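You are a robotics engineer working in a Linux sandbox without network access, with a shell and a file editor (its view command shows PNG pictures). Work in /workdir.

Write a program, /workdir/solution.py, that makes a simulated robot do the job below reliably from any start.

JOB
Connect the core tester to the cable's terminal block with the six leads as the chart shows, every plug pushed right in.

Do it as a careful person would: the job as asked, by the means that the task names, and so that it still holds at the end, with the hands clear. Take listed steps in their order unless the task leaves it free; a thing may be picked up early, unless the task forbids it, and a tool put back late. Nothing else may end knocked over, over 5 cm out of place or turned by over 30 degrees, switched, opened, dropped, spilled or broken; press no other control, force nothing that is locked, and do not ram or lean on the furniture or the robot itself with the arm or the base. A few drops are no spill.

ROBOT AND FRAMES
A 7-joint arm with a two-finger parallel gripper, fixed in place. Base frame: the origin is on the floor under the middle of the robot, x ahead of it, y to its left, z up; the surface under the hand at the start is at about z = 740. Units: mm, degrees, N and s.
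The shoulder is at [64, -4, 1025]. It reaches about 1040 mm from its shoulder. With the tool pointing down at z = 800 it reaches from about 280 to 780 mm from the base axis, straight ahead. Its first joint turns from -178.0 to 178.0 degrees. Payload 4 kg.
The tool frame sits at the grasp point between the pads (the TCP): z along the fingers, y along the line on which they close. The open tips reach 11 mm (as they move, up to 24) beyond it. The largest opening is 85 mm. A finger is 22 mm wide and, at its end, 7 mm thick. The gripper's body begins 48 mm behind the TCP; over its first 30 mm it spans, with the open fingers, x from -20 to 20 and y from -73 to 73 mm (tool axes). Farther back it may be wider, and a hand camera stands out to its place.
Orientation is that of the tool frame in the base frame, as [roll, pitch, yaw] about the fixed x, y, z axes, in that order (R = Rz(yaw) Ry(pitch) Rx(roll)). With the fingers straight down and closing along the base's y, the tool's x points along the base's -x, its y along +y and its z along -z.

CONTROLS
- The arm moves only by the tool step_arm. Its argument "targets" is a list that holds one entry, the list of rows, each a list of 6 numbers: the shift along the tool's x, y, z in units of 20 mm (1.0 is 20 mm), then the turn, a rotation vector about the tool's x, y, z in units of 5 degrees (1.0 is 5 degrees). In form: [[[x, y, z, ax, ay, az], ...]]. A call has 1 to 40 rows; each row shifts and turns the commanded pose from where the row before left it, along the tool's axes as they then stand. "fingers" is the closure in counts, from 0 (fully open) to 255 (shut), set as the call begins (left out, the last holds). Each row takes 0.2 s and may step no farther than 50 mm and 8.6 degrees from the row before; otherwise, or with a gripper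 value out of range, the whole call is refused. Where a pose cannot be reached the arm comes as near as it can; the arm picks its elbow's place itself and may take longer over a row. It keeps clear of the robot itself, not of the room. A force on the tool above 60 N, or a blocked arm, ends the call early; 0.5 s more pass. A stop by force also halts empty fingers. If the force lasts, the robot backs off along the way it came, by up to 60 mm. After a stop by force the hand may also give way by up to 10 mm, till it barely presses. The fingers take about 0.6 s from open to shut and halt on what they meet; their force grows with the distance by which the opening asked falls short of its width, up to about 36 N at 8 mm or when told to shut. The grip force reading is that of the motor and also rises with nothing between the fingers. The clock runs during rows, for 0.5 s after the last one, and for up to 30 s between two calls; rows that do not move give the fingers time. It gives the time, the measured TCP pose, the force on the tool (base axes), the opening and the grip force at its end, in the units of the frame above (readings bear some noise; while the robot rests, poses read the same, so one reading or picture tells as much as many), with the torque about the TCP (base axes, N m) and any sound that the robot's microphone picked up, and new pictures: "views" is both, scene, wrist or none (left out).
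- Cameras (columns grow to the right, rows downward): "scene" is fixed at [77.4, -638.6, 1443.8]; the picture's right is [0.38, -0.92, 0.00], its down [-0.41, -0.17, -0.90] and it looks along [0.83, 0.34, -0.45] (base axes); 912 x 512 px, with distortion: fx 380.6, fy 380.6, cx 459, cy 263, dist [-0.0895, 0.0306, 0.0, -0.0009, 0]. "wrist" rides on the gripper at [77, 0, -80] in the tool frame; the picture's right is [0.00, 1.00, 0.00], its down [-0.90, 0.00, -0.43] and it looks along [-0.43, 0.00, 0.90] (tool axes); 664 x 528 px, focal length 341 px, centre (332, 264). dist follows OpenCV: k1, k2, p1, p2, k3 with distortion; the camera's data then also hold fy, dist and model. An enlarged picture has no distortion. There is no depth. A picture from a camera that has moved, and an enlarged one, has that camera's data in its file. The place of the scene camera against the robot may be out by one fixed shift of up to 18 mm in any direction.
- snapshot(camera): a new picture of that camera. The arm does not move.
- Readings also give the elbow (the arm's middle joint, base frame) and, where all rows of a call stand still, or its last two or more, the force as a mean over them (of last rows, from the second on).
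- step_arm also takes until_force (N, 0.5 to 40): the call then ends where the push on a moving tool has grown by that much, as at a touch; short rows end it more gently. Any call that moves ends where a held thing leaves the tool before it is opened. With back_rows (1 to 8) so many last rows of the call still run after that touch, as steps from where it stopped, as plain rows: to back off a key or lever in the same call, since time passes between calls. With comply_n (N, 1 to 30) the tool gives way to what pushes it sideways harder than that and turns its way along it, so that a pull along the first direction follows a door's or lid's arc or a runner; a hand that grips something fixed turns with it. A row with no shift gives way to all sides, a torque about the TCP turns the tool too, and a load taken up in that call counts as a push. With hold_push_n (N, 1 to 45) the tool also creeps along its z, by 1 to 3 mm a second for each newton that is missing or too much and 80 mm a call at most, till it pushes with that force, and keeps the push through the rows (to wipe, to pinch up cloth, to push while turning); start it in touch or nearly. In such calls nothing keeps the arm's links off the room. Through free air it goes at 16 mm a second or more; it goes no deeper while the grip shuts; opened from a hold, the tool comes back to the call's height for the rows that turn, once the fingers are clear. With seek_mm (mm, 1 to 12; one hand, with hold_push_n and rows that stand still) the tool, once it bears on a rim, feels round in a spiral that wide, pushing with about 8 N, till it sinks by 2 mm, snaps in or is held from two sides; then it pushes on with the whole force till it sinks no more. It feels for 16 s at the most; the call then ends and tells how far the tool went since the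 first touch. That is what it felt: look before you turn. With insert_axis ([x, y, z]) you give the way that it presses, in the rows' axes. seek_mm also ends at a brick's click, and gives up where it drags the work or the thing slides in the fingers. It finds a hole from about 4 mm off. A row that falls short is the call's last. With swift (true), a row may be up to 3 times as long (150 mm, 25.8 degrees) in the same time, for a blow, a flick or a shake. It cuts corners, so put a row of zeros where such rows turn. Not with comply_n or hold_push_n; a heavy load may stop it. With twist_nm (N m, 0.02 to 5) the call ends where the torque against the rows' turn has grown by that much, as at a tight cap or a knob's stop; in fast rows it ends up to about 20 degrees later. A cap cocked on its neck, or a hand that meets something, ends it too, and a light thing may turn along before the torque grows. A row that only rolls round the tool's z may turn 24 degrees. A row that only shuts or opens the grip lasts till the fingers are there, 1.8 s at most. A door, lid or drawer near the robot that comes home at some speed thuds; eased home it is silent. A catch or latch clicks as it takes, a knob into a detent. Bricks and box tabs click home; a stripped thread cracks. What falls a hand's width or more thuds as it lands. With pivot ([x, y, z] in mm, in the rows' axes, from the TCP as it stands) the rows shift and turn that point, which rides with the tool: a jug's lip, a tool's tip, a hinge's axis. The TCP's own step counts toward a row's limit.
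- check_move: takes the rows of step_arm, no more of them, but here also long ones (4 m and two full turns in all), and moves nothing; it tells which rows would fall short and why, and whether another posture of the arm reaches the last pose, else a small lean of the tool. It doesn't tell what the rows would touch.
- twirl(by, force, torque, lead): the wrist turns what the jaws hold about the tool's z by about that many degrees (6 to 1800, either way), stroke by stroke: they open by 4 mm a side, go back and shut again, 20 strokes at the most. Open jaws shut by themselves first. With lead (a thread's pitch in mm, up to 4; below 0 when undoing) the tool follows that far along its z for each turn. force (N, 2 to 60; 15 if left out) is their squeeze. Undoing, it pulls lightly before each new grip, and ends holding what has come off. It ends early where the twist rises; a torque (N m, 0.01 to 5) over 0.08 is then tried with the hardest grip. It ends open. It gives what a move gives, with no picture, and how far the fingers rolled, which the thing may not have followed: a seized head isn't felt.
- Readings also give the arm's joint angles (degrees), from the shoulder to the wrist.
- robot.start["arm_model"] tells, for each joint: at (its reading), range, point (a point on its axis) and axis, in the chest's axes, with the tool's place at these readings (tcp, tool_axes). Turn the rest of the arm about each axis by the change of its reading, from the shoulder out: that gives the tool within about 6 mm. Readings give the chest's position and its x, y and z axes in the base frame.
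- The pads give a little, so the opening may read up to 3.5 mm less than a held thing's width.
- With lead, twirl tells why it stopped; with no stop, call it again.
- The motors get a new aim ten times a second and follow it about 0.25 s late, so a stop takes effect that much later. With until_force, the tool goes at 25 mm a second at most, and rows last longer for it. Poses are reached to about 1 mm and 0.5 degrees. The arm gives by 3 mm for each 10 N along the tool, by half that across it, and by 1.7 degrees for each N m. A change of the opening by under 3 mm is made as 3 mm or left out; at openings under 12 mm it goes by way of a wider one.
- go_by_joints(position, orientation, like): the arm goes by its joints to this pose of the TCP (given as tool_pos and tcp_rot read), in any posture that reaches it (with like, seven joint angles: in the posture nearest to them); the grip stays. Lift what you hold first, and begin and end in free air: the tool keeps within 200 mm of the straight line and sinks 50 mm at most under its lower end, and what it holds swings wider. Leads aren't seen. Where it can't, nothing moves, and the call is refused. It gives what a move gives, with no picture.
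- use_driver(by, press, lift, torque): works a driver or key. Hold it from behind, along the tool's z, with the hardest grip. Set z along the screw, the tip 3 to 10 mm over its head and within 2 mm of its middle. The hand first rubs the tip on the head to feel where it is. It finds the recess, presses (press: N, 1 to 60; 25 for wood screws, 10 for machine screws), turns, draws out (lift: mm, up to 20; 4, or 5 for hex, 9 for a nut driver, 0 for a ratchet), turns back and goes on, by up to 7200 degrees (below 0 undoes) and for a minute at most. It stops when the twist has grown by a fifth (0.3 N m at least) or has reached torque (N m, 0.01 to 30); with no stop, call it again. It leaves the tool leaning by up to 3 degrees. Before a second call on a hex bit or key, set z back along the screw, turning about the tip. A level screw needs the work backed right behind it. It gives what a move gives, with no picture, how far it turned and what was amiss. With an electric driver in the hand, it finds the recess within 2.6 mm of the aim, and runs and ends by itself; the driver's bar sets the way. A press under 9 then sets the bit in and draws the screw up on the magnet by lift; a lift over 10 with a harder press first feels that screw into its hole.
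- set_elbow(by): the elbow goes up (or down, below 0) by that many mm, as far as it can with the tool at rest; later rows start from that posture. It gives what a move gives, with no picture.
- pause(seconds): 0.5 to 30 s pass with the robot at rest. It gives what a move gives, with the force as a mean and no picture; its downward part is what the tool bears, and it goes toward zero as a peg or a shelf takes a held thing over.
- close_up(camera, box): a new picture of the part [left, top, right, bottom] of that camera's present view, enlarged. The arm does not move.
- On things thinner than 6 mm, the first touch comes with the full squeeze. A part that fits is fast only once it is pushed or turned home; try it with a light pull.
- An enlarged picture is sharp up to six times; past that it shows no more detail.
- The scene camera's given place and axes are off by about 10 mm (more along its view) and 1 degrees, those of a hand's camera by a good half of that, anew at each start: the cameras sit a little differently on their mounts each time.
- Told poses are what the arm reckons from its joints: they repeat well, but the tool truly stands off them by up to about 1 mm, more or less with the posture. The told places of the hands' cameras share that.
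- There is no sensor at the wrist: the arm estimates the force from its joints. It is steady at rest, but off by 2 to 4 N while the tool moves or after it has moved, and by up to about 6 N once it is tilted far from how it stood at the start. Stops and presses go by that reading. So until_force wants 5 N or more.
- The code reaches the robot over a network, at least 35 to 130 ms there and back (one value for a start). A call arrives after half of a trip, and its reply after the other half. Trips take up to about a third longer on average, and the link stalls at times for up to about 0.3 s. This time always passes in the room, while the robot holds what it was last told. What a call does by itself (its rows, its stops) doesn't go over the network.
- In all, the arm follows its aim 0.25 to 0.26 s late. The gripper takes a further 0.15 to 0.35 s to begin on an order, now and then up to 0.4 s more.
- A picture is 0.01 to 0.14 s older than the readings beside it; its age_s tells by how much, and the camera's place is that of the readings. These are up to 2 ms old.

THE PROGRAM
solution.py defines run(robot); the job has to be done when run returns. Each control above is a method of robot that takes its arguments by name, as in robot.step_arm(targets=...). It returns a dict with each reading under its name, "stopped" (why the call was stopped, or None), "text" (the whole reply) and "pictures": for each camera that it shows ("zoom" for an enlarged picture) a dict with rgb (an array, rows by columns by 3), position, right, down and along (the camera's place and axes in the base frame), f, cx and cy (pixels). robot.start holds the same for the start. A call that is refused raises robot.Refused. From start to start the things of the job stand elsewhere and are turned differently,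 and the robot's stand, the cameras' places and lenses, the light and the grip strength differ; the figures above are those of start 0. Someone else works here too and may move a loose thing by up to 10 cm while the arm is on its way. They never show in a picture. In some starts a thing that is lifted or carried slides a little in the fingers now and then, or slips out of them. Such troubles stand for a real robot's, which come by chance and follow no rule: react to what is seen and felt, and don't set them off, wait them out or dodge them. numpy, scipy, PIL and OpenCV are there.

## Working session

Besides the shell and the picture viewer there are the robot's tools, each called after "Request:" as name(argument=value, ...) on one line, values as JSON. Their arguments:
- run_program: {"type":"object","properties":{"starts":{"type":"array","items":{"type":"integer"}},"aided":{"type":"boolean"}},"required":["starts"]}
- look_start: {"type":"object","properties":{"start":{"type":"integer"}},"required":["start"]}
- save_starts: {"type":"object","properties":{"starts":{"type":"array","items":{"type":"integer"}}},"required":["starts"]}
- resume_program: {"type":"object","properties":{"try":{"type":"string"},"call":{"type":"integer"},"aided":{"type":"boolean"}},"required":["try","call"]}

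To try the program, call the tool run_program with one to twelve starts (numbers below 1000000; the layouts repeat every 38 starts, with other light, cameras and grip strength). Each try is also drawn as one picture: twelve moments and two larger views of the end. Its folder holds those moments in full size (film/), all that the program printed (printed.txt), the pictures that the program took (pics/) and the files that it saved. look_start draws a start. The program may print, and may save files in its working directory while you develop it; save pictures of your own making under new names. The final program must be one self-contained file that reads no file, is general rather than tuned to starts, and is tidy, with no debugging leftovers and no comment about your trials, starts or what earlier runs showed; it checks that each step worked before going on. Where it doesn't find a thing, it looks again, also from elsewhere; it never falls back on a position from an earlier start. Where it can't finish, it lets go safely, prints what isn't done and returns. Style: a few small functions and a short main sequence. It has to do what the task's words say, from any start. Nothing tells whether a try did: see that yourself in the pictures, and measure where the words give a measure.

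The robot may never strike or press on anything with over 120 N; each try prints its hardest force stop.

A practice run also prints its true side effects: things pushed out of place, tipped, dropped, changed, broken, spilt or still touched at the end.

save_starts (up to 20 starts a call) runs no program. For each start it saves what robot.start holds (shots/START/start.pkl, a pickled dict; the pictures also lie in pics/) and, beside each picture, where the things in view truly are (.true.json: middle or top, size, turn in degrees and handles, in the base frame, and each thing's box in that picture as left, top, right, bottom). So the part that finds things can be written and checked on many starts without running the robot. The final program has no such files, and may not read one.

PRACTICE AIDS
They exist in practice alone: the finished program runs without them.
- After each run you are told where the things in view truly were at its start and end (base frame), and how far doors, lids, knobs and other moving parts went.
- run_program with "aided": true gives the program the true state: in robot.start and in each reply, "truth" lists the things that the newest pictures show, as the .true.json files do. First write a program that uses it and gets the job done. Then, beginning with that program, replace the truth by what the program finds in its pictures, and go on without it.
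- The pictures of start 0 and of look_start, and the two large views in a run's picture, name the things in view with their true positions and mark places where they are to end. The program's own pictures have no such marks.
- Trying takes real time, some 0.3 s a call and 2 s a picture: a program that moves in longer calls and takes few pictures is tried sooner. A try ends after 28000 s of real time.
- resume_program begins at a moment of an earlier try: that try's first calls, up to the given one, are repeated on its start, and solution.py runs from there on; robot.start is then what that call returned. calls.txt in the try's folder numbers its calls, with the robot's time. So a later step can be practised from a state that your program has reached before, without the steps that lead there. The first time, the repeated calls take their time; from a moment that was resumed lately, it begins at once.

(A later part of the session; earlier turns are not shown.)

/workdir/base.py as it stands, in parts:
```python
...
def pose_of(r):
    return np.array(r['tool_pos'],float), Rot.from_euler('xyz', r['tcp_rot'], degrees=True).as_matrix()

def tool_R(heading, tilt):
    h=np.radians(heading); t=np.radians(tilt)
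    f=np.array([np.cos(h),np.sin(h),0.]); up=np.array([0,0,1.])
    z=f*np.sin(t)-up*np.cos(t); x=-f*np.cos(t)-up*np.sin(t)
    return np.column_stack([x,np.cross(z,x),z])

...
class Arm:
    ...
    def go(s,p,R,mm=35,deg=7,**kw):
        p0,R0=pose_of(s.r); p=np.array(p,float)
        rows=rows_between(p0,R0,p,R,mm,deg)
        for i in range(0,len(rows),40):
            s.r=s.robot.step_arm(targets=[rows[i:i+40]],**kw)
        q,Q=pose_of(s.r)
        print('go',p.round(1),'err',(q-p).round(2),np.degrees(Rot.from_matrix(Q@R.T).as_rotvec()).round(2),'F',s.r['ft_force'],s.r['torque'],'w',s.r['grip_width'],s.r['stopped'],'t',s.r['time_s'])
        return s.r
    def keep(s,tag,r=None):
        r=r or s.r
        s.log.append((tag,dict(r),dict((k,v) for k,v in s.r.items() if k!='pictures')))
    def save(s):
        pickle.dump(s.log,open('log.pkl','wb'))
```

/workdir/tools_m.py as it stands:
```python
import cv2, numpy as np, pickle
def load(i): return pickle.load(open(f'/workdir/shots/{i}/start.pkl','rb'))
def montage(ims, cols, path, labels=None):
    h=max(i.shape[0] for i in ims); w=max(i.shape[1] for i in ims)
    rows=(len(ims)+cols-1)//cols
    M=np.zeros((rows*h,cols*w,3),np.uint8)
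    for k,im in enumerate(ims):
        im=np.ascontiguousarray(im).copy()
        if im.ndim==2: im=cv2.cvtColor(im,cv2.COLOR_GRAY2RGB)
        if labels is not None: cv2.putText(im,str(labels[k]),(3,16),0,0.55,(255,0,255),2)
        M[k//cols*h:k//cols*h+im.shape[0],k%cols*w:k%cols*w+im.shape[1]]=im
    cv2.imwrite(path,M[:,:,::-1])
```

View /workdir/tmp/a.png

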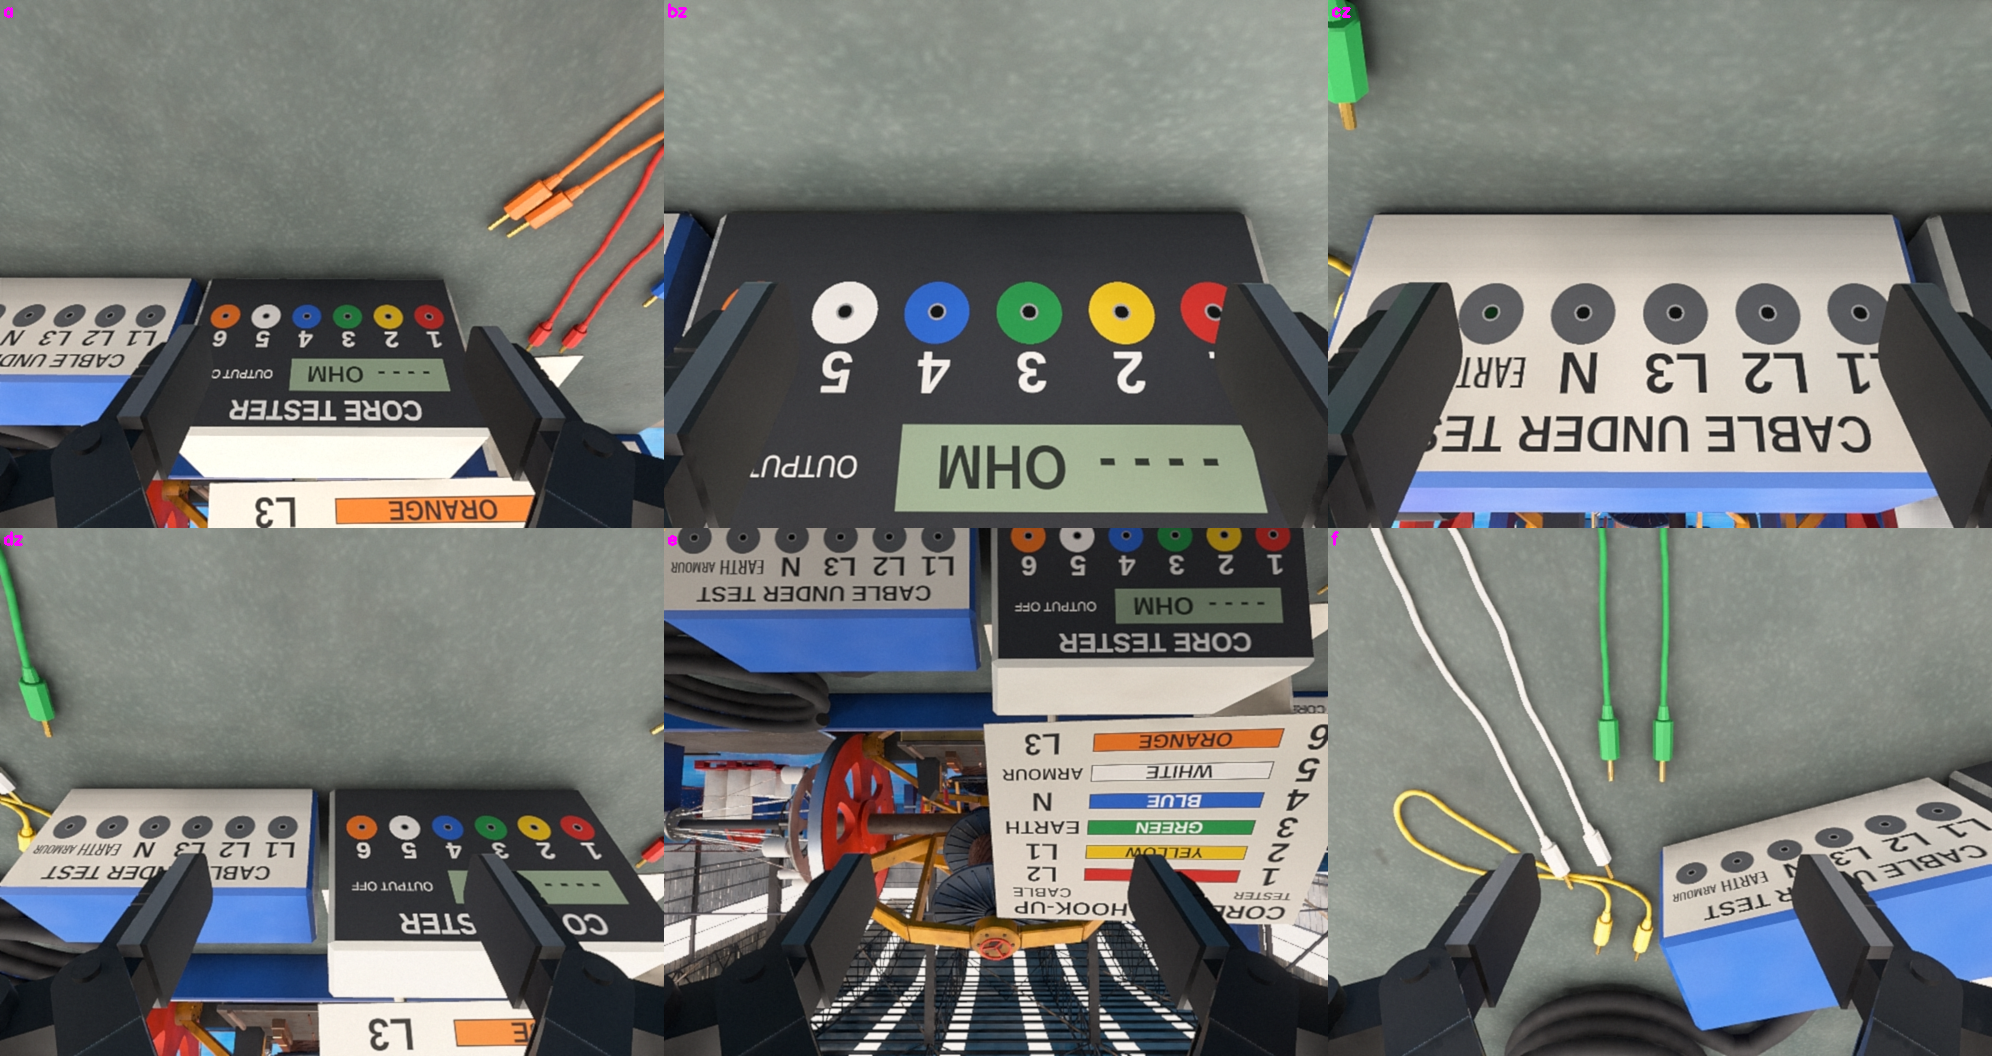

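View /workdir/tmp/b.png

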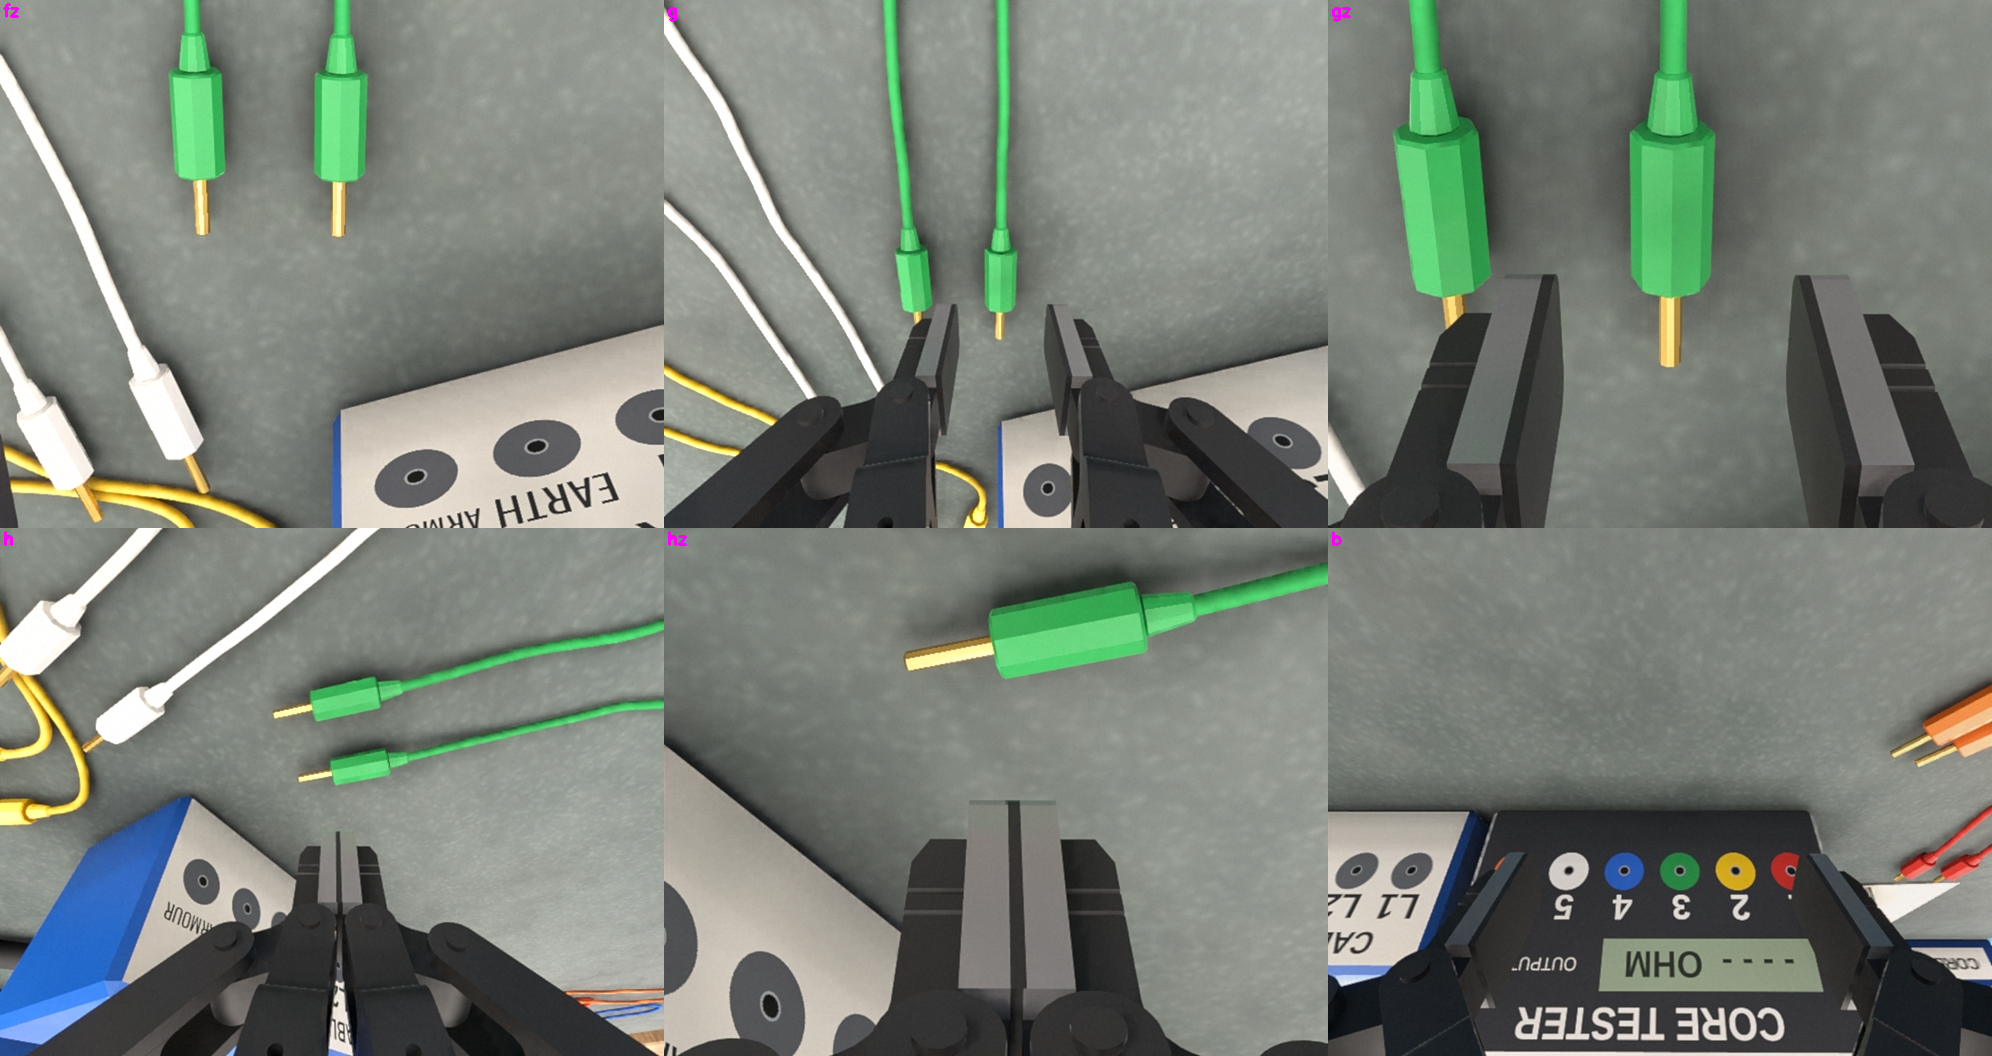

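```bash
cd /workdir; python3 -c "
from tools_m import *
from base import *
import json
np.set_printoptions(suppress=True,precision=2,linewidth=200)
for i in range(38):
    s=load(i);w=s['pictures']['wrist']; p,R=pose_of(s)
    T={}
    for c in ('scene','wrist'):
        for t in json.load(open(f'shots/{i}/pics/000_{c}.true.json'))['things']: T[(t['name'],tuple(t['centre']))]=t
    P=[t for t in T.values() if 'plug' in t['name']]
    C=np.array([t['centre'] for t in P]); hd=np.array([t['yaw']+90 for t in P]); az=np.degrees(np.arctan2(C[:,1],C[:,0]-60)); r=np.hypot(C[:,0]-60,C[:,1])
    rel=(hd-az+180)%360-180
    print(i,R.T@(w['position']-p),R.T@w['along'],'j7',s['joint angles'][6],len(P),'z',C[:,2].min(),C[:,2].max(),'tilt',min(t['tilt'] for t in P),max(t['tilt'] for t in P),'r %.0f %.0f az %.0f %.0f rel %.0f %.0f hd %.0f'%(r.min(),r.max(),az.min(),az.max(),rel.min(),rel.max(),np.median(hd)),set(t['name'] for t in T.values() if 'plug' not in t['name'] and 'lead' not in t['name']) or '')
"; cut -c1-200 runs/004_start0/printed.txt | tail -5; python3 -c "
import pickle
for t,r,s in pickle.load(open('/workdir/runs/004_start0/log.pkl','rb')):
    if t[-1]!='z': print(t,s['joint angles'],[v for k,v in s.items() if 'allow' in k])
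print(s.keys(), r.keys()); print(s['text'])"
```

```text
0 [ 76.5   0.1 -80.3] [-0.43 -0.    0.9 ] j7 133.1 10 z 747.0 747.0 tilt 90 90 r 454 901 az -6 52 rel -87 7 hd -18 
1 [ 76.5  -0.2 -80.5] [-0.43 -0.    0.9 ] j7 138.6 10 z 746.0 747.0 tilt 90 90 r 623 836 az 17 79 rel -48 56 hd 38 
2 [ 77.2  -0.3 -80.1] [-0.43 -0.    0.9 ] j7 -132.6 10 z 747.0 747.0 tilt 90 90 r 484 727 az -38 46 rel -64 61 hd -1 
3 [ 77.2    0.29 -80.4 ] [-0.43  0.    0.9 ] j7 140.4 10 z 746.0 747.0 tilt 88 90 r 516 759 az 19 90 rel -178 178 hd 33 
4 [ 77.4    0.34 -80.5 ] [-0.43  0.    0.9 ] j7 109.6 10 z 747.0 747.0 tilt 90 90 r 534 833 az 13 84 rel -47 49 hd 43 
5 [ 77.3  -0.5 -80.2] [-0.43 -0.    0.9 ] j7 -133.7 10 z 747.0 747.0 tilt 90 90 r 447 735 az -37 51 rel -46 63 hd 9 
6 [ 77.56   0.24 -80.54] [-0.43 -0.    0.9 ] j7 107.3 10 z 747.0 747.0 tilt 90 90 r 523 815 az 8 80 rel -60 52 hd 52 
7 [ 77.2   -0.69 -80.7 ] [-0.43 -0.    0.9 ] j7 105.3 10 z 747.0 747.0 tilt 90 90 r 567 793 az 14 79 rel -36 54 hd 51 
8 [ 76.26   0.1  -80.33] [-0.43 -0.    0.9 ] j7 143.7 10 z 747.0 747.0 tilt 90 90 r 455 802 az -30 48 rel -70 63 hd -13 
9 [ 76.5  -0.5 -80.3] [-0.43  0.    0.9 ] j7 115.3 10 z 746.0 747.0 tilt 89 90 r 450 752 az 14 90 rel -46 39 hd 55 
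10 [ 76.7  -0.6 -80.7] [-0.43 -0.    0.9 ] j7 148.4 10 z 747.0 747.0 tilt 90 90 r 523 791 az 7 87 rel -67 31 hd 30 
11 [ 76.68  -0.74 -80.6 ] [-0.43 -0.    0.9 ] j7 95.1 10 z 747.0 747.0 tilt 90 90 r 525 835 az 15 76 rel -39 40 hd 37 
12 [ 76.4    0.37 -80.5 ] [-0.43  0.    0.9 ] j7 145.7 10 z 747.0 747.0 tilt 90 90 r 461 701 az -35 41 rel -41 53 hd 6 
13 [ 76.5  -0.7 -80.3] [-0.43  0.    0.9 ] j7 136.7 10 z 747.0 747.0 tilt 87 90 r 475 834 az -24 47 rel -49 50 hd -13 
14 [ 76.4    0.13 -80.6 ] [-0.43 -0.    0.9 ] j7 -139.6 10 z 747.0 747.0 tilt 90 90 r 529 873 az 8 82 rel -32 69 hd 70 
15 [ 76.2  -0.5 -80.7] [-0.43 -0.    0.9 ] j7 102.3 10 z 746.0 747.0 tilt 87 91 r 609 803 az 11 81 rel -174 16 hd 46 
16 [ 77.66   0.16 -80.64] [-0.43 -0.    0.9 ] j7 152.1 10 z 746.0 747.0 tilt 90 90 r 487 776 az 6 91 rel -173 38 hd 39 
17 [ 76.5  -0.4 -80. ] [-0.43  0.    0.9 ] j7 158.1 10 z 747.0 747.0 tilt 90 90 r 495 832 az 8 86 rel -50 43 hd 43 
18 [ 78.46   0.36 -79.74] [-0.43  0.    0.9 ] j7 -130.7 10 z 747.0 747.0 tilt 90 90 r 426 703 az -41 49 rel -58 62 hd -9 
19 [ 77.2   0.4 -80.3] [-0.43 -0.    0.9 ] j7 -131.3 10 z 747.0 747.0 tilt 90 90 r 487 710 az -39 45 rel -10 71 hd 32 
20 [ 77.1    0.63 -80.4 ] [-0.43  0.    0.9 ] j7 -137.5 10 z 747.0 747.0 tilt 89 90 r 382 760 az -31 53 rel -51 57 hd 4 
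21 [ 76.96  -0.6  -80.23] [-0.43  0.    0.9 ] j7 92.4 10 z 746.0 747.0 tilt 90 90 r 496 829 az 9 81 rel -49 60 hd 48 
22 [ 76.64  -0.33 -80.27] [-0.43  0.    0.9 ] j7 -136.2 10 z 747.0 747.0 tilt 90 90 r 416 793 az -43 38 rel -40 35 hd -2 
23 [ 76.9   -0.43 -80.4 ] [-0.43 -0.    0.9 ] j7 -135.9 10 z 747.0 747.0 tilt 90 90 r 433 723 az -33 51 rel -83 56 hd -16 
24 [ 75.3    0.13 -76.2 ] [-0.43  0.    0.9 ] j7 141.4 10 z 747.0 747.0 tilt 90 90 r 498 774 az 14 87 rel -10 25 hd 41 
25 [ 76.7   0.5 -80.6] [-0.43 -0.    0.9 ] j7 126.6 10 z 747.0 747.0 tilt 89 90 r 595 707 az 5 90 rel -58 52 hd 38 
26 [ 76.5   0.8 -80.5] [-0.43 -0.    0.9 ] j7 141.5 10 z 747.0 747.0 tilt 90 90 r 468 833 az -29 47 rel -66 29 hd 7 
27 [ 76.82  -0.72 -80.47] [-0.43  0.    0.9 ] j7 142.2 10 z 746.0 747.0 tilt 90 90 r 550 830 az 14 86 rel -43 19 hd 42 
28 [ 76.34   0.3  -80.47] [-0.43 -0.    0.9 ] j7 -157.3 10 z 747.0 747.0 tilt 90 90 r 570 781 az -51 38 rel -42 43 hd -4 
29 [ 77.16   0.28 -80.23] [-0.43  0.    0.9 ] j7 115.8 10 z 747.0 747.0 tilt 90 90 r 453 781 az 13 91 rel -40 67 hd 74 
30 [ 76.94   0.64 -80.26] [-0.43 -0.    0.9 ] j7 97.2 10 z 747.0 747.0 tilt 89 90 r 528 764 az 10 87 rel -39 62 hd 52 
31 [ 76.74  -0.6  -80.67] [-0.43  0.    0.9 ] j7 144.4 10 z 746.0 747.0 tilt 89 90 r 469 686 az -36 50 rel -50 47 hd 9 
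32 [ 77.44   0.   -80.46] [-0.43  0.    0.9 ] j7 -155.3 10 z 747.0 747.0 tilt 90 90 r 432 689 az -33 48 rel -38 56 hd 2 
33 [ 76.86   0.4  -80.73] [-0.43 -0.    0.9 ] j7 101.0 10 z 747.0 747.0 tilt 90 90 r 631 810 az 16 77 rel -63 24 hd 22 
34 [ 77.2    0.73 -80.5 ] [-0.43  0.    0.9 ] j7 156.9 10 z 747.0 747.0 tilt 90 90 r 480 863 az 17 93 rel -76 47 hd 28 
35 [ 76.64  -0.23 -80.47] [-0.43  0.    0.9 ] j7 131.5 10 z 747.0 747.0 tilt 90 90 r 492 789 az -25 51 rel -66 23 hd -16 
36 [ 76.56  -0.43 -80.63] [-0.43  0.    0.9 ] j7 146.8 10 z 747.0 747.0 tilt 90 90 r 449 746 az -33 44 rel -68 63 hd 7 
37 [ 76.6    0.04 -80.5 ] [-0.43 -0.    0.9 ] j7 124.4 10 z 746.0 747.0 tilt 90 90 r 461 788 az 5 78 rel -35 65 hd 50 
15.006909847259521
2.64 times; it has an f, cx and cy of its own {'position': array([451.8,  83.7, 880.4]), 'right': array([0.314 , 0.9494, 0.0044]), 'down': array([ 0.8559, -0.2851,  0.4315]), 'along': array([ 0.4109, 
go [525.  40. 830.] err [ 1.2  2.8 -4.1] [ -1.45   3.08 -12.96] F [-1.1, 1.4, 0.6] [-0.29, -0.33, -0.07] w 0.0 None t 19.1
18.71009373664856
2.64 times; it has an f, cx and cy of its own {'position': array([477.9, -41.1, 879.4]), 'right': array([-0.8567,  0.5144,  0.0382]), 'down': array([0.3995, 0.6146, 0.6802]), 'along': array([ 0.3265, 
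a [55.0, 33.3, 8.6, 93.1, 15.4, 41.4, 121.1] [[360.0, -80.0]]
b [63.0, 42.5, 19.8, 99.1, 25.3, 22.5, 107.6] [[360.0, -100.0]]
c [47.5, 32.9, 29.3, 126.5, 39.7, -4.5, 113.6] [[360.0, -100.0]]
d [38.0, 26.7, 0.0, 105.2, 22.7, 34.2, 124.4] [[360.0, -80.0]]
e [95.3, 25.8, 51.5, 129.1, 104.5, 25.8, 29.1] [[210.0, -220.0]]
f [2.6, 30.6, -6.9, 94.2, 4.3, 55.6, 151.2] [[360.0, -70.0]]
g [2.6, 39.6, -6.7, 100.8, 6.4, 39.9, 149.0] [[360.0, -70.0]]
h [-40.9, 99.5, -118.0, 106.6, 90.8, 101.8, 175.5] [[350.0, 0.0]]
dict_keys(['stopped', 'text', 'time_s', 'tool_pos', 'tcp_rot', 'ft_force', 'torque', 'grip_width', 'grasp_force', 'joint angles', 'elbow', 'out of reach, approached as far as the arm can', "joints allow a turn about the tool's z of", 'chest position', 'chest axes', 'truth']) dict_keys(['stopped', 'text', '2.64 times; it has an f, cx and cy of its own', 'truth', 'pictures'])
time_s: 19.1
tool_pos: [526.2, 42.8, 825.9]
tcp_rot: [177.7, 17.4, -121.7]
ft_force: [-1.1, 1.4, 0.6]
torque: [-0.29, -0.33, -0.07]
grip_width: 0.0
grasp_force: 28.8
joint angles: [-40.9, 99.5, -118.0, 106.6, 90.8, 101.8, 175.5]
elbow: [365.0, -283.8, 960.9]
out of reach, approached as far as the arm can: row 13 (row 13: joint 7 at its end (1 is at the shoulder); short by 2.0 mm and 6.0 degrees)
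joints allow a turn about the tool's z of: [350.0, 0.0]
chest position: [0.0, -0.1, 1024.8]
chest axes: [[1.0, 0.0, 0.0], [0.0, 1.0, 0.0], [0.0, 0.0, 1.0]]
```

```bash
cd /workdir; cat > calib0.py <<'E'
from tools_m import *
from base import *
from scipy.optimize import least_squares
from scipy.ndimage import map_coordinates
np.set_printoptions(suppress=True,precision=3,linewidth=200)
L=pickle.load(open('runs/004_start0/log.pkl','rb'))
P={t:list(r['pictures'].values())[0] for t,r,_ in L}
def cam(pic,off):
    R=np.column_stack([pic['right'],pic['down'],pic['along']]); u,_,v=np.linalg.svd(R); R=u@v
    return np.array(pic['position'])+R@off[:3], R@Rot.from_rotvec(np.radians(off[3:6])).as_matrix()
def proj(pic,off,X):
    p,R=cam(pic,off); c=(X-p)@R
    return c[...,:2]/c[...,2:]*pic['f']+[pic['cx'],pic['cy']]
def sockets(x):
    out=[]
    for b in (x[6:9],x[9:12]):
        h=np.radians(b[2]); r=np.array([np.sin(h),-np.cos(h),0])
        out+= [np.array([b[0],b[1],x[12]])+r*(k-2.5)*x[13] for k in range(6)]
    return np.array(out)
x=np.r_[np.zeros(6),615,367,0,615,145,0,780,34]
def ring(pic,off,c,h):
    h=np.radians(h); r=np.array([np.sin(h),-np.cos(h),0]); up=np.array([0,0,1.])
    g=np.arange(-28,28.01,.25); A,B=np.meshgrid(g,g)
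    uv=proj(pic,off,c+A[...,None]*r-B[...,None]*up).astype(np.float32)
    im=cv2.remap(pic['rgb'],uv[...,0],uv[...,1],cv2.INTER_LINEAR).astype(np.float32)
    gx=cv2.Sobel(cv2.GaussianBlur(im,(0,0),1.5),-1,1,0); gy=cv2.Sobel(cv2.GaussianBlur(im,(0,0),1.5),-1,0,1)
    Jxx=(gx*gx).sum(2);Jyy=(gy*gy).sum(2);Jxy=(gx*gy).sum(2); n=Jxx+Jyy+3000
    a,b=(Jxx-Jyy)/n,2*Jxy/n
    k=np.arange(-14,14.01,.25); KA,KB=np.meshgrid(k,k); rr=np.hypot(KA,KB); th=np.arctan2(KB,KA); w=np.exp(-(rr-12)**2/2/.4**2); w/=w.sum()
    s=cv2.matchTemplate(a,(w*np.cos(2*th)).astype(np.float32),cv2.TM_CCORR)+cv2.matchTemplate(b,(w*np.sin(2*th)).astype(np.float32),cv2.TM_CCORR)
    s2=cv2.resize(s,None,fx=5,fy=5,interpolation=cv2.INTER_CUBIC)
    j,i=np.unravel_index(s2.argmax(),s2.shape); d=(np.array([i,j])-2)/20-14
    return s.max(),proj(pic,off,c+d[0]*r-d[1]*up),d,im
for it in range(3):
    obs=[];S=sockets(x);ims=[]
    for t in ['a','bz','cz','d','e','f','g','h']:
        for k in range(12):
            uv=proj(P[t],x,S[k])
            if not(10<uv[0]<654 and 10<uv[1]<518): continue
            s,p,d,im=ring(P[t],x,S[k],x[8 if k<6 else 11])
            if it==2: print(t,k,round(s,2),d); ims.append(im.astype(np.uint8))
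            if s>.5: obs.append((t,k,p))
    def res(x):
        S=sockets(x)
        return np.r_[np.concatenate([(proj(P[t],x,S[k])-p)/P[t]['f']*np.linalg.norm(S[k]-P[t]['position'])/.4 for t,k,p in obs]),x[:3]/5,x[3:6]/.6]
    r=least_squares(res,x,loss='soft_l1'); x=r.x; print(x,np.sqrt(np.mean(r.fun**2))*.4,len(obs), np.sqrt(np.diag(np.linalg.inv(r.jac.T@r.jac))))
print(sockets(x))
E
python3 calib0.py
```

```text
[ -2.881   2.31    1.397   0.116  -0.339   0.017 611.047 361.082  -0.258 609.845 134.975  -0.26  784.633  33.066] 0.23204011459302853 49 [0.554 0.322 0.237 0.108 0.053 0.028 0.379 0.497 0.158 0.299 0.491 0.102 0.399 0.044]
[ -3.055   1.623   1.242  -0.105  -0.378   0.114 611.213 360.622  -0.362 609.773 134.472  -0.34  785.003  33.09 ] 0.1891194841648604 41 [0.603 0.881 0.807 0.137 0.067 0.062 0.446 0.528 0.197 0.282 0.549 0.126 0.982 0.05 ]
a 0 0.69 [-0.55 -0.15]
a 1 0.88 [-0.4  -0.15]
a 2 0.54 [-0.35 -0.15]
a 3 0.7 [-0.2  -0.15]
a 4 0.93 [-0.2 -0.1]
a 5 0.82 [-0.2 -0.1]
a 6 0.79 [-0.05 -0.1 ]
a 7 0.8 [-0.1 -0.1]
a 8 0.81 [-0.1  -0.05]
a 9 0.79 [-0.05  0.1 ]
bz 0 0.48 [-0.6   0.15]
bz 1 0.91 [-0.3  0.2]
bz 2 0.74 [-0.1  0.2]
bz 3 0.84 [0.1  0.25]
bz 4 0.92 [0.2 0.3]
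bz 5 0.2 [11.7   3.25]
cz 6 0.54 [-0.1  -0.35]
cz 7 0.76 [ 0.15 -0.15]
cz 8 0.77 [ 0.15 -0.15]
cz 9 0.75 [ 0.1  -0.15]
cz 10 0.73 [ 0.15 -0.25]
cz 11 0.27 [-0.65 -0.35]
d 0 0.71 [0.15 0.1 ]
d 1 0.88 [0.15 0.1 ]
d 2 0.55 [0.2 0.1]
d 3 0.7 [0.35 0.1 ]
d 4 0.94 [0.3 0.1]
d 5 0.84 [0.2 0.1]
d 6 0.81 [0.35 0.1 ]
d 7 0.8 [0.25 0.1 ]
d 8 0.8 [0.3 0.1]
d 9 0.8 [0.2 0.1]
d 10 0.8 [0.1  0.15]
d 11 0.81 [-0.05  0.15]
f 6 0.8 [-0.1  0. ]
f 7 0.81 [-0.1 -0.1]
f 8 0.82 [-0.1 -0.1]
f 9 0.75 [ 0.05 -0.15]
f 10 0.82 [ 0.05 -0.2 ]
f 11 0.81 [-0.05 -0.25]
g 8 0.54 [-0.05  0.1 ]
g 9 0.16 [13.8  -5.55]
g 10 0.19 [ 8.9  -7.85]
g 11 0.72 [-0.25 -0.1 ]
h 0 0.09 [ 14.1  -10.55]
h 1 0.09 [  6.6  -13.65]
h 2 0.02 [-14.1 -14.1]
h 3 0.03 [-0.85 14.1 ]
h 4 0.05 [-3.1   7.65]
h 5 0.05 [-9.9  0.1]
h 6 0.1 [ 13.55 -14.1 ]
h 7 0.1 [6.25 0.65]
h 8 0.06 [-14.1 -14.1]
h 9 0.25 [ 0.1 -0.4]
h 10 0.59 [-0.1 -0.4]
h 11 0.7 [-0.3  0.2]
[ -3.064   1.569   1.272  -0.111  -0.378   0.118 611.232 360.622  -0.376 609.784 134.471  -0.338 784.962  33.092] 0.19544157993501463 41 [0.62  0.896 0.816 0.139 0.067 0.062 0.453 0.549 0.198 0.285 0.572 0.128 0.994 0.05 ]
[[611.774 443.349 784.962]
 [611.557 410.258 784.962]
 [611.34  377.168 784.962]
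 [611.123 344.077 784.962]
 [610.906 310.986 784.962]
 [610.689 277.895 784.962]
 [610.272 217.199 784.962]
 [610.077 184.108 784.962]
 [609.881 151.016 784.962]
 [609.686 117.925 784.962]
 [609.491  84.834 784.962]
 [609.296  51.743 784.962]]
```

```bash
cd /workdir; cat base.py > solution.py; cat >> solution.py <<'E'
def run(robot):
    a=Arm(robot); t0=time.time()
    def zoom(tag,box=(252,270,412,430)):
        r=robot.close_up(camera='wrist',box=list(box)); a.keep(tag,r)
    def plugs(r): print([(t['centre'],t['yaw'],t['tilt']) for t in r['truth'] if t['name']=='green plug'], time.time()-t0)
    T=18; G=np.array([0,0,21.0])
    def pick(c,hd):
        R=tool_R(hd,T); f=np.array([np.cos(np.radians(hd)),np.sin(np.radians(hd)),0])
        g=np.array([c[0],c[1],746.5])-5*f
        p=g-R@G; p[2]=740+1.5+24*np.cos(np.radians(T))+11*np.sin(np.radians(T))
        a.go(p+[0,0,60],R,fingers=165,views='wrist'); a.keep('above')
        a.go(p,R,mm=10,until_force=8); zoom('open')
        a.r=robot.step_arm(targets=[[[0]*6]*3],fingers=255); print(a.r['grip_width'],a.r['grasp_force'],a.r['ft_force']); zoom('shut')
        a.go(p+[0,0,70],R,mm=15,views='both'); a.keep('lifted'); zoom('liftedz'); plugs(a.r)
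        return R.T@(g+33*f-p)
    def insert(S,tip,offs):
        R=tool_R(-0.3,T); S=np.array(S); p=S-R@tip
        a.go(p+[-30,0,50],R,mm=25,views='both'); a.keep('before'); plugs(a.r)
        for dy,dz in offs:
            o=np.array([0,dy,dz])
            a.go(p+o+[-5,0,0],R,mm=10); zoom(f'pre{dy},{dz}')
            for d in (0,2,4,7,10,13,15,17,19,21,23):
                a.go(p+o+[d,0,0],R,mm=1,until_force=25)
                if 'sound' in a.r['text'] or 'click' in a.r['text']: print(a.r['text'])
                if a.r['stopped'] or a.r['ft_force'][0]<-28: print(a.r['text']); break
            zoom(f'at{dy},{dz}')
            if pose_of(a.r)[0][0]-p[0]>10: break
        q,Q=pose_of(a.r)
        a.r=robot.step_arm(targets=[[[0]*6]*3],fingers=188); print(a.r['grip_width'],a.r['ft_force'],a.r['tool_pos']); zoom('released')
        a.go(q+[-15,0,60],R,mm=15,views='both'); a.keep('after'); plugs(a.r)
    a.go([480,100,950],tool_R(-18,T))
    tip=pick([513,24],-18); print(tip)
    insert([609.5,84.8,785],tip,[(3,0),(2,0),(1,0),(0,0)])
    a.go([480,100,950],tool_R(-18,T),views='both'); a.keep('look'); plugs(a.r)
    t=[t for t in a.r['truth'] if t['name']=='green plug' and t['centre'][2]<760][0]
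    tip=pick(t['centre'],t['yaw']+90); print(tip)
    insert([611.3,377.2,785],tip,[(0,3),(0,2),(0,1),(0,0)])
    a.go([480,230,950],tool_R(0,T),views='both'); a.keep('look'); plugs(a.r)
    a.save()
E
```

```text
(no output)
```

Request:
run_program(starts=[0], aided=true)

```text
start 0: the program ran to its end; ended at 70 s after 53 calls; force stops 0; side effects: none; picture: runs/005_start0/film.png
truly, at the start (base frame, mm): red lead middle [553.0, 606.0, 743.0]; yellow lead middle [589.0, -85.0, 743.0]; yellow plug middle [702.0, -17.0, 747.0], turned -121.0 degrees; yellow plug middle [683.0, -50.0, 747.0], turned -121.0 degrees; green lead middle [381.0, 88.0, 743.0]; green plug middle [525.0, 60.0, 747.0], turned -108.0 degrees; green plug middle [513.0, 24.0, 747.0], turned -108.0 degrees; blue lead middle [472.0, 702.0, 743.0]; blue plug middle [620.0, 706.0, 747.0], turned -96.0 degrees; blue plug middle [616.0, 668.0, 747.0], turned -96.0 degrees; white lead middle [451.0, -39.0, 743.0]; white plug middle [596.0, -18.0, 747.0], turned -89.0 degrees; white plug middle [597.0, -56.0, 747.0], turned -89.0 degrees; orange lead middle [416.0, 601.0, 743.0]; orange plug middle [535.0, 521.0, 747.0], turned -129.0 degrees; orange plug middle [527.0, 503.0, 747.0], turned -126.0 degrees
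truly, at the end (base frame, mm): red lead middle [553.0, 606.0, 743.0]; red plug middle [701.0, 625.0, 747.0], turned -89.0 degrees; red plug middle [697.0, 587.0, 747.0], turned -91.0 degrees; yellow lead middle [589.0, -85.0, 743.0]; yellow plug middle [702.0, -17.0, 747.0], turned -121.0 degrees; yellow plug middle [683.0, -50.0, 747.0], turned -121.0 degrees; green lead middle [447.0, 95.0, 751.0]; green plug middle [567.0, 63.0, 747.0], turned -126.0 degrees; green plug middle [600.0, 87.0, 785.0], turned -89.0 degrees; blue lead middle [472.0, 702.0, 743.0]; blue plug middle [620.0, 706.0, 747.0], turned -96.0 degrees; blue plug middle [616.0, 668.0, 747.0], turned -96.0 degrees; white lead middle [451.0, -39.0, 743.0]; white plug middle [596.0, -18.0, 747.0], turned -89.0 degrees; white plug middle [597.0, -56.0, 747.0], turned -89.0 degrees; orange lead middle [416.0, 601.0, 743.0]
 on the row's line, as far along as the tool got t 41.5
0.0 26.4 [2.3, 3.4, 0.8]
go [557.7  69.8 837.7] err [-0.2   0.35 -0.02] [-0.19 -0.11 -0.33] F [0.4, 1.3, -0.9] [-0.28, -0.22, -0.18] w 0.0 None t 44.8
[([567.0, 63.0, 747.0], -126.0, 90), ([600.0, 87.0, 785.0], -89.0, 91)] 65.6809618473053
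[-3.09978656e+01 -2.05220623e-14  3.23886226e+01]
go [541.8 377.4 856.2] err [-0.61  0.09 -0.72] [ 0.   0.4 -0. ] F [1.7, 1.4, 0.3] [-0.16, -0.02, -0.07] w 0.0 None t 48.1
[([567.0, 63.0, 747.0], -126.0, 90), ([600.0, 87.0, 785.0], -89.0, 91)] 68.71017336845398
go [566.8 377.4 809.2] err [ 0.79 -0.31 -0.22] [-0.19 -0.2  -0.06] F [1.8, 1.7, 0.0] [-0.25, 0.11, -0.14] w 0.0 None t 50.0
go [571.8 377.4 809.2] err [-0.01  0.19  0.68] [ 0.29 -0.    0.39] F [0.0, 1.9, 0.9] [-0.38, -0.13, -0.09] w 0.0 None t 51.7
go [573.8 377.4 809.2] err [-0.11  0.09 -0.12] [-0.19 -0.2  -0.06] F [1.8, 0.7, 0.0] [-0.09, 0.06, -0.1] w 0.0 None t 52.9
go [575.8 377.4 809.2] err [-0.41 -0.31  0.08] [ 0.1   0.4  -0.07] F [1.7, 1.2, -1.5] [-0.05, -0.07, -0.12] w 0.0 None t 54.1
go [578.8 377.4 809.2] err [-0.31  0.19 -0.12] [-0.19 -0.2   0.04] F [2.0, 0.6, 0.3] [-0.19, 0.1, 0.05] w 0.0 None t 55.5
go [581.8 377.4 809.2] err [0.09 0.49 0.48] [ 0.29 -0.   -0.01] F [2.2, 0.7, 1.1] [-0.2, 0.18, -0.14] w 0.0 None t 56.9
go [584.8 377.4 809.2] err [ 0.59 -0.31 -0.72] [-0.19 -0.2   0.04] F [0.5, 1.3, 0.2] [-0.33, 0.02, -0.03] w 0.0 None t 58.1
go [586.8 377.4 809.2] err [0.09 0.59 0.08] [0.1  0.4  0.03] F [2.2, 3.4, -0.9] [-0.51, 0.15, -0.16] w 0.0 None t 59.1
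go [588.8 377.4 809.2] err [-0.71 -0.31 -0.12] [-0.19 -0.3   0.04] F [2.3, 2.8, 0.0] [-0.4, 0.21, -0.23] w 0.0 None t 60.3
go [590.8 377.4 809.2] err [ 0.69 -0.11  0.78] [ 0.29 -0.   -0.41] F [1.0, 1.8, -1.0] [-0.4, -0.04, -0.13] w 0.0 None t 61.5
go [592.8 377.4 809.2] err [-0.31  0.49  0.38] [-0.38  0.2   0.08] F [0.9, 1.8, 0.7] [-0.26, 0.01, -0.03] w 0.0 None t 62.6
go [594.8 377.4 809.2] err [-1.61  0.39 -0.52] [0.29 0.1  0.09] F [-3.9, 1.3, 2.3] [-0.15, 0.06, -0.06] w 0.0 None t 63.8
22.0 [-0.3, 1.6, 1.1] [593.1, 377.7, 808.8]
go [578.2 377.8 868.7] err [ 1.1 -1.   0.3] [-0.  -0.3 -0. ] F [-0.3, 2.7, -0.2] [-0.36, -0.17, -0.31] w 22.0 None t 67.7
[([567.0, 63.0, 747.0], -126.0, 90), ([600.0, 87.0, 785.0], -89.0, 91)] 83.88734579086304
go [480. 230. 950.] err [ 0.5 -0.4 -0.5] [ 0.09 -0.1  -0.07] F [1.8, 2.9, 0.5] [-0.34, 0.16, -0.24] w 22.0 None t 69.6
[([567.0, 63.0, 747.0], -126.0, 90), ([600.0, 87.0, 785.0], -89.0, 91)] 85.94647073745728
```

```bash
cd /workdir; cut -c1-300 runs/005_start0/printed.txt | head -60; python3 -c "
from tools_m import *
L=pickle.load(open('runs/005_start0/log.pkl','rb'))
ims=[r['pictures'].get('wrist',r['pictures'].get('zoom'))['rgb'] for t,r,_ in L]; tags=[t for t,_,_ in L]
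print(tags)
montage([cv2.resize(i,None,fx=.7,fy=.7,interpolation=cv2.INTER_AREA) for i in ims[:15]+ims[-1:]],4,'tmp/a.png',tags[:15]+tags[-1:])
"
```

```text
go [480. 100. 950.] err [-0.5  0.4  0.4] [ 0.21  0.04 -0.14] F [0.5, 1.8, -1.1] [-0.26, -0.1, -0.13] w 85.1 None t 3.0
go [502.1  27.6 827.7] err [ 0.43  0.35 -0.32] [-0.09  0.03  0.27] F [1.5, 1.8, 0.0] [-0.28, 0.05, 0.01] w 30.4 None t 4.6
go [502.1  27.6 767.7] err [ 0.73 -1.05  0.48] [-0.09  0.03 -0.23] F [2.0, 3.0, 1.9] [-0.42, 0.17, -0.07] w 30.4 None t 8.3
13.7 36.2 [1.9, 3.0, 1.9]
go [502.1  27.6 837.7] err [-0.27 -0.75  0.48] [-0.03 -0.1   0.3 ] F [0.7, 3.2, -0.5] [-0.56, -0.05, -0.25] w 13.7 None t 12.0
[([526.0, 62.0, 747.0], -108.0, 90), ([512.0, 24.0, 817.0], -108.0, 90)] 13.292080879211426
[-3.09978656e+01 -1.37934475e-14  3.23886226e+01]
go [540.   85.  856.2] err [0.59 0.59 0.18] [ 0.1  -0.   -0.17] F [1.7, -0.2, 0.3] [-0.1, -0.02, -0.22] w 13.7 None t 13.5
[([533.0, 62.0, 746.0], -122.0, 90), ([551.0, 86.0, 835.0], -91.0, 90)] 16.49445676803589
go [565.   88.  806.2] err [-0.31 -0.51 -0.42] [ 0.1  -0.   -0.17] F [-0.3, 1.9, -1.1] [-0.33, -0.24, 0.02] w 13.7 None t 15.3
go [570.   88.  806.2] err [0.59 0.49 0.58] [-0.1  -0.1   0.17] F [1.9, 0.3, -0.6] [-0.12, 0.04, -0.08] w 13.7 None t 17.3
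go [572.   88.  806.2] err [-0.21 -0.41  0.28] [-0.1  -0.1   0.17] F [2.3, 1.7, -0.2] [-0.29, 0.23, -0.16] w 13.7 None t 18.3
go [574.   88.  806.2] err [-0.31 -0.41 -0.22] [-0.19 -0.1  -0.46] F [1.3, 1.0, 0.1] [-0.32, 0.04, -0.1] w 13.7 None t 19.5
go [577.   88.  806.2] err [ 0.19 -1.11  0.28] [0.1  0.2  0.03] F [-1.2, 0.1, 1.0] [-0.64, -0.09, -0.3] w 13.7 None t 20.9
go [580.   88.  806.2] err [-0.41 -0.81  0.08] [ 0.   0.3 -0. ] F [-3.3, -1.6, 1.9] [-0.44, -0.14, -0.41] w 13.7 None t 22.3
go [583.   88.  806.2] err [-0.61 -0.61 -0.32] [-0.19  0.   -0.06] F [-2.9, -3.2, 1.5] [-0.52, -0.2, -0.35] w 13.7 None t 23.7
go [585.   88.  806.2] err [-1.51 -0.51 -0.42] [-0.19  0.1  -0.06] F [-4.6, -2.8, 2.4] [-0.66, -0.05, -0.36] w 13.7 None t 24.9
go [587.   88.  806.2] err [-3.01 -0.61 -0.62] [ 0.1   0.3  -0.07] F [-10.6, -3.3, 4.2] [-0.67, -0.04, -0.35] w 13.7 None t 26.3
go [589.   88.  806.2] err [-3.51 -0.41 -0.52] [-0.09  1.    0.17] F [-14.8, -4.4, 6.1] [-0.54, 0.34, -0.19] w 13.7 None t 28.1
go [591.   88.  806.2] err [-5.21 -0.51 -0.72] [-0.19  0.5   0.14] F [-23.8, -5.9, 8.1] [-0.68, 0.5, -0.14] w 13.3 None t 29.9
go [593.   88.  806.2] err [-0.91 -0.71 -0.82] [ 0.1   0.1  -0.07] F [-24.9, -7.1, 7.5] [-0.75, 0.37, -0.35] w 12.5 None t 32.1
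22.4 [-0.2, 2.4, 0.1] [592.1, 87.3, 805.5]
go [577.1  87.3 865.4] err [12.4  5.3  1.9] [ 0.56 -2.3   0.3 ] F [2.5, 3.5, 0.8] [-0.55, 0.22, -0.32] w 22.4 None t 36.4
[([567.0, 63.0, 747.0], -126.0, 90), ([600.0, 88.0, 785.0], -90.0, 90)] 53.51908850669861
go [480. 100. 950.] err [ 0.  -0.3 -0.2] [ 0.12 -0.56 -0.11] F [1.1, 3.5, -0.6] [-0.43, 0.05, -0.19] w 22.4 None t 37.8
[([567.0, 63.0, 747.0], -126.0, 90), ([600.0, 88.0, 785.0], -90.0, 90)] 55.3147611618042
go [557.7  69.8 827.7] err [-0.2  -0.15 -1.12] [-0.09  0.68  0.15] F [0.7, 1.9, 1.1] [-0.19, 0.04, -0.12] w 30.4 None t 39.6
go [557.7  69.8 767.7] err [-0.8   0.15 40.58] [ 0.46 -0.34  0.19] F [1.3, 0.4, 2.1] [-0.1, 0.04, -0.12] w 30.4 stopped in row 4: the force on the tool changed by as much as was asked; the commanded pose now lies on the row's line, as far along as the tool got t 41.5
0.0 26.4 [2.3, 3.4, 0.8]
go [557.7  69.8 837.7] err [-0.2   0.35 -0.02] [-0.19 -0.11 -0.33] F [0.4, 1.3, -0.9] [-0.28, -0.22, -0.18] w 0.0 None t 44.8
[([567.0, 63.0, 747.0], -126.0, 90), ([600.0, 87.0, 785.0], -89.0, 91)] 65.6809618473053
[-3.09978656e+01 -2.05220623e-14  3.23886226e+01]
go [541.8 377.4 856.2] err [-0.61  0.09 -0.72] [ 0.   0.4 -0. ] F [1.7, 1.4, 0.3] [-0.16, -0.02, -0.07] w 0.0 None t 48.1
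[([567.0, 63.0, 747.0], -126.0, 90), ([600.0, 87.0, 785.0], -89.0, 91)] 68.71017336845398
go [566.8 377.4 809.2] err [ 0.79 -0.31 -0.22] [-0.19 -0.2  -0.06] F [1.8, 1.7, 0.0] [-0.25, 0.11, -0.14] w 0.0 None t 50.0
go [571.8 377.4 809.2] err [-0.01  0.19  0.68] [ 0.29 -0.    0.39] F [0.0, 1.9, 0.9] [-0.38, -0.13, -0.09] w 0.0 None t 51.7
go [573.8 377.4 809.2] err [-0.11  0.09 -0.12] [-0.19 -0.2  -0.06] F [1.8, 0.7, 0.0] [-0.09, 0.06, -0.1] w 0.0 None t 52.9
go [575.8 377.4 809.2] err [-0.41 -0.31  0.08] [ 0.1   0.4  -0.07] F [1.7, 1.2, -1.5] [-0.05, -0.07, -0.12] w 0.0 None t 54.1
go [578.8 377.4 809.2] err [-0.31  0.19 -0.12] [-0.19 -0.2   0.04] F [2.0, 0.6, 0.3] [-0.19, 0.1, 0.05] w 0.0 None t 55.5
go [581.8 377.4 809.2] err [0.09 0.49 0.48] [ 0.29 -0.   -0.01] F [2.2, 0.7, 1.1] [-0.2, 0.18, -0.14] w 0.0 None t 56.9
go [584.8 377.4 809.2] err [ 0.59 -0.31 -0.72] [-0.19 -0.2   0.04] F [0.5, 1.3, 0.2] [-0.33, 0.02, -0.03] w 0.0 None t 58.1
go [586.8 377.4 809.2] err [0.09 0.59 0.08] [0.1  0.4  0.03] F [2.2, 3.4, -0.9] [-0.51, 0.15, -0.16] w 0.0 None t 59.1
go [588.8 377.4 809.2] err [-0.71 -0.31 -0.12] [-0.19 -0.3   0.04] F [2.3, 2.8, 0.0] [-0.4, 0.21, -0.23] w 0.0 None t 60.3
go [590.8 377.4 809.2] err [ 0.69 -0.11  0.78] [ 0.29 -0.   -0.41] F [1.0, 1.8, -1.0] [-0.4, -0.04, -0.13] w 0.0 None t 61.5
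go [592.8 377.4 809.2] err [-0.31  0.49  0.38] [-0.38  0.2   0.08] F [0.9, 1.8, 0.7] [-0.26, 0.01, -0.03] w 0.0 None t 62.6
go [594.8 377.4 809.2] err [-1.61  0.39 -0.52] [0.29 0.1  0.09] F [-3.9, 1.3, 2.3] [-0.15, 0.06, -0.06] w 0.0 None t 63.8
22.0 [-0.3, 1.6, 1.1] [593.1, 377.7, 808.8]
go [578.2 377.8 868.7] err [ 1.1 -1.   0.3] [-0.  -0.3 -0. ] F [-0.3, 2.7, -0.2] [-0.36, -0.17, -0.31] w 22.0 None t 67.7
[([567.0, 63.0, 747.0], -126.0, 90), ([600.0, 87.0, 785.0], -89.0, 91)] 83.88734579086304
go [480. 230. 950.] err [ 0.5 -0.4 -0.5] [ 0.09 -0.1  -0.07] F [1.8, 2.9, 0.5] [-0.34, 0.16, -0.24] w 22.0 None t 69.6
[([567.0, 63.0, 747.0], -126.0, 90), ([600.0, 87.0, 785.0], -89.0, 91)] 85.94647073745728
['above', 'open', 'shut', 'lifted', 'liftedz', 'before', 'pre3,0', 'at3,0', 'released', 'after', 'look', 'above', 'open', 'shut', 'lifted', 'liftedz', 'before', 'pre0,3', 'at0,3', 'released', 'after', 'look']
```

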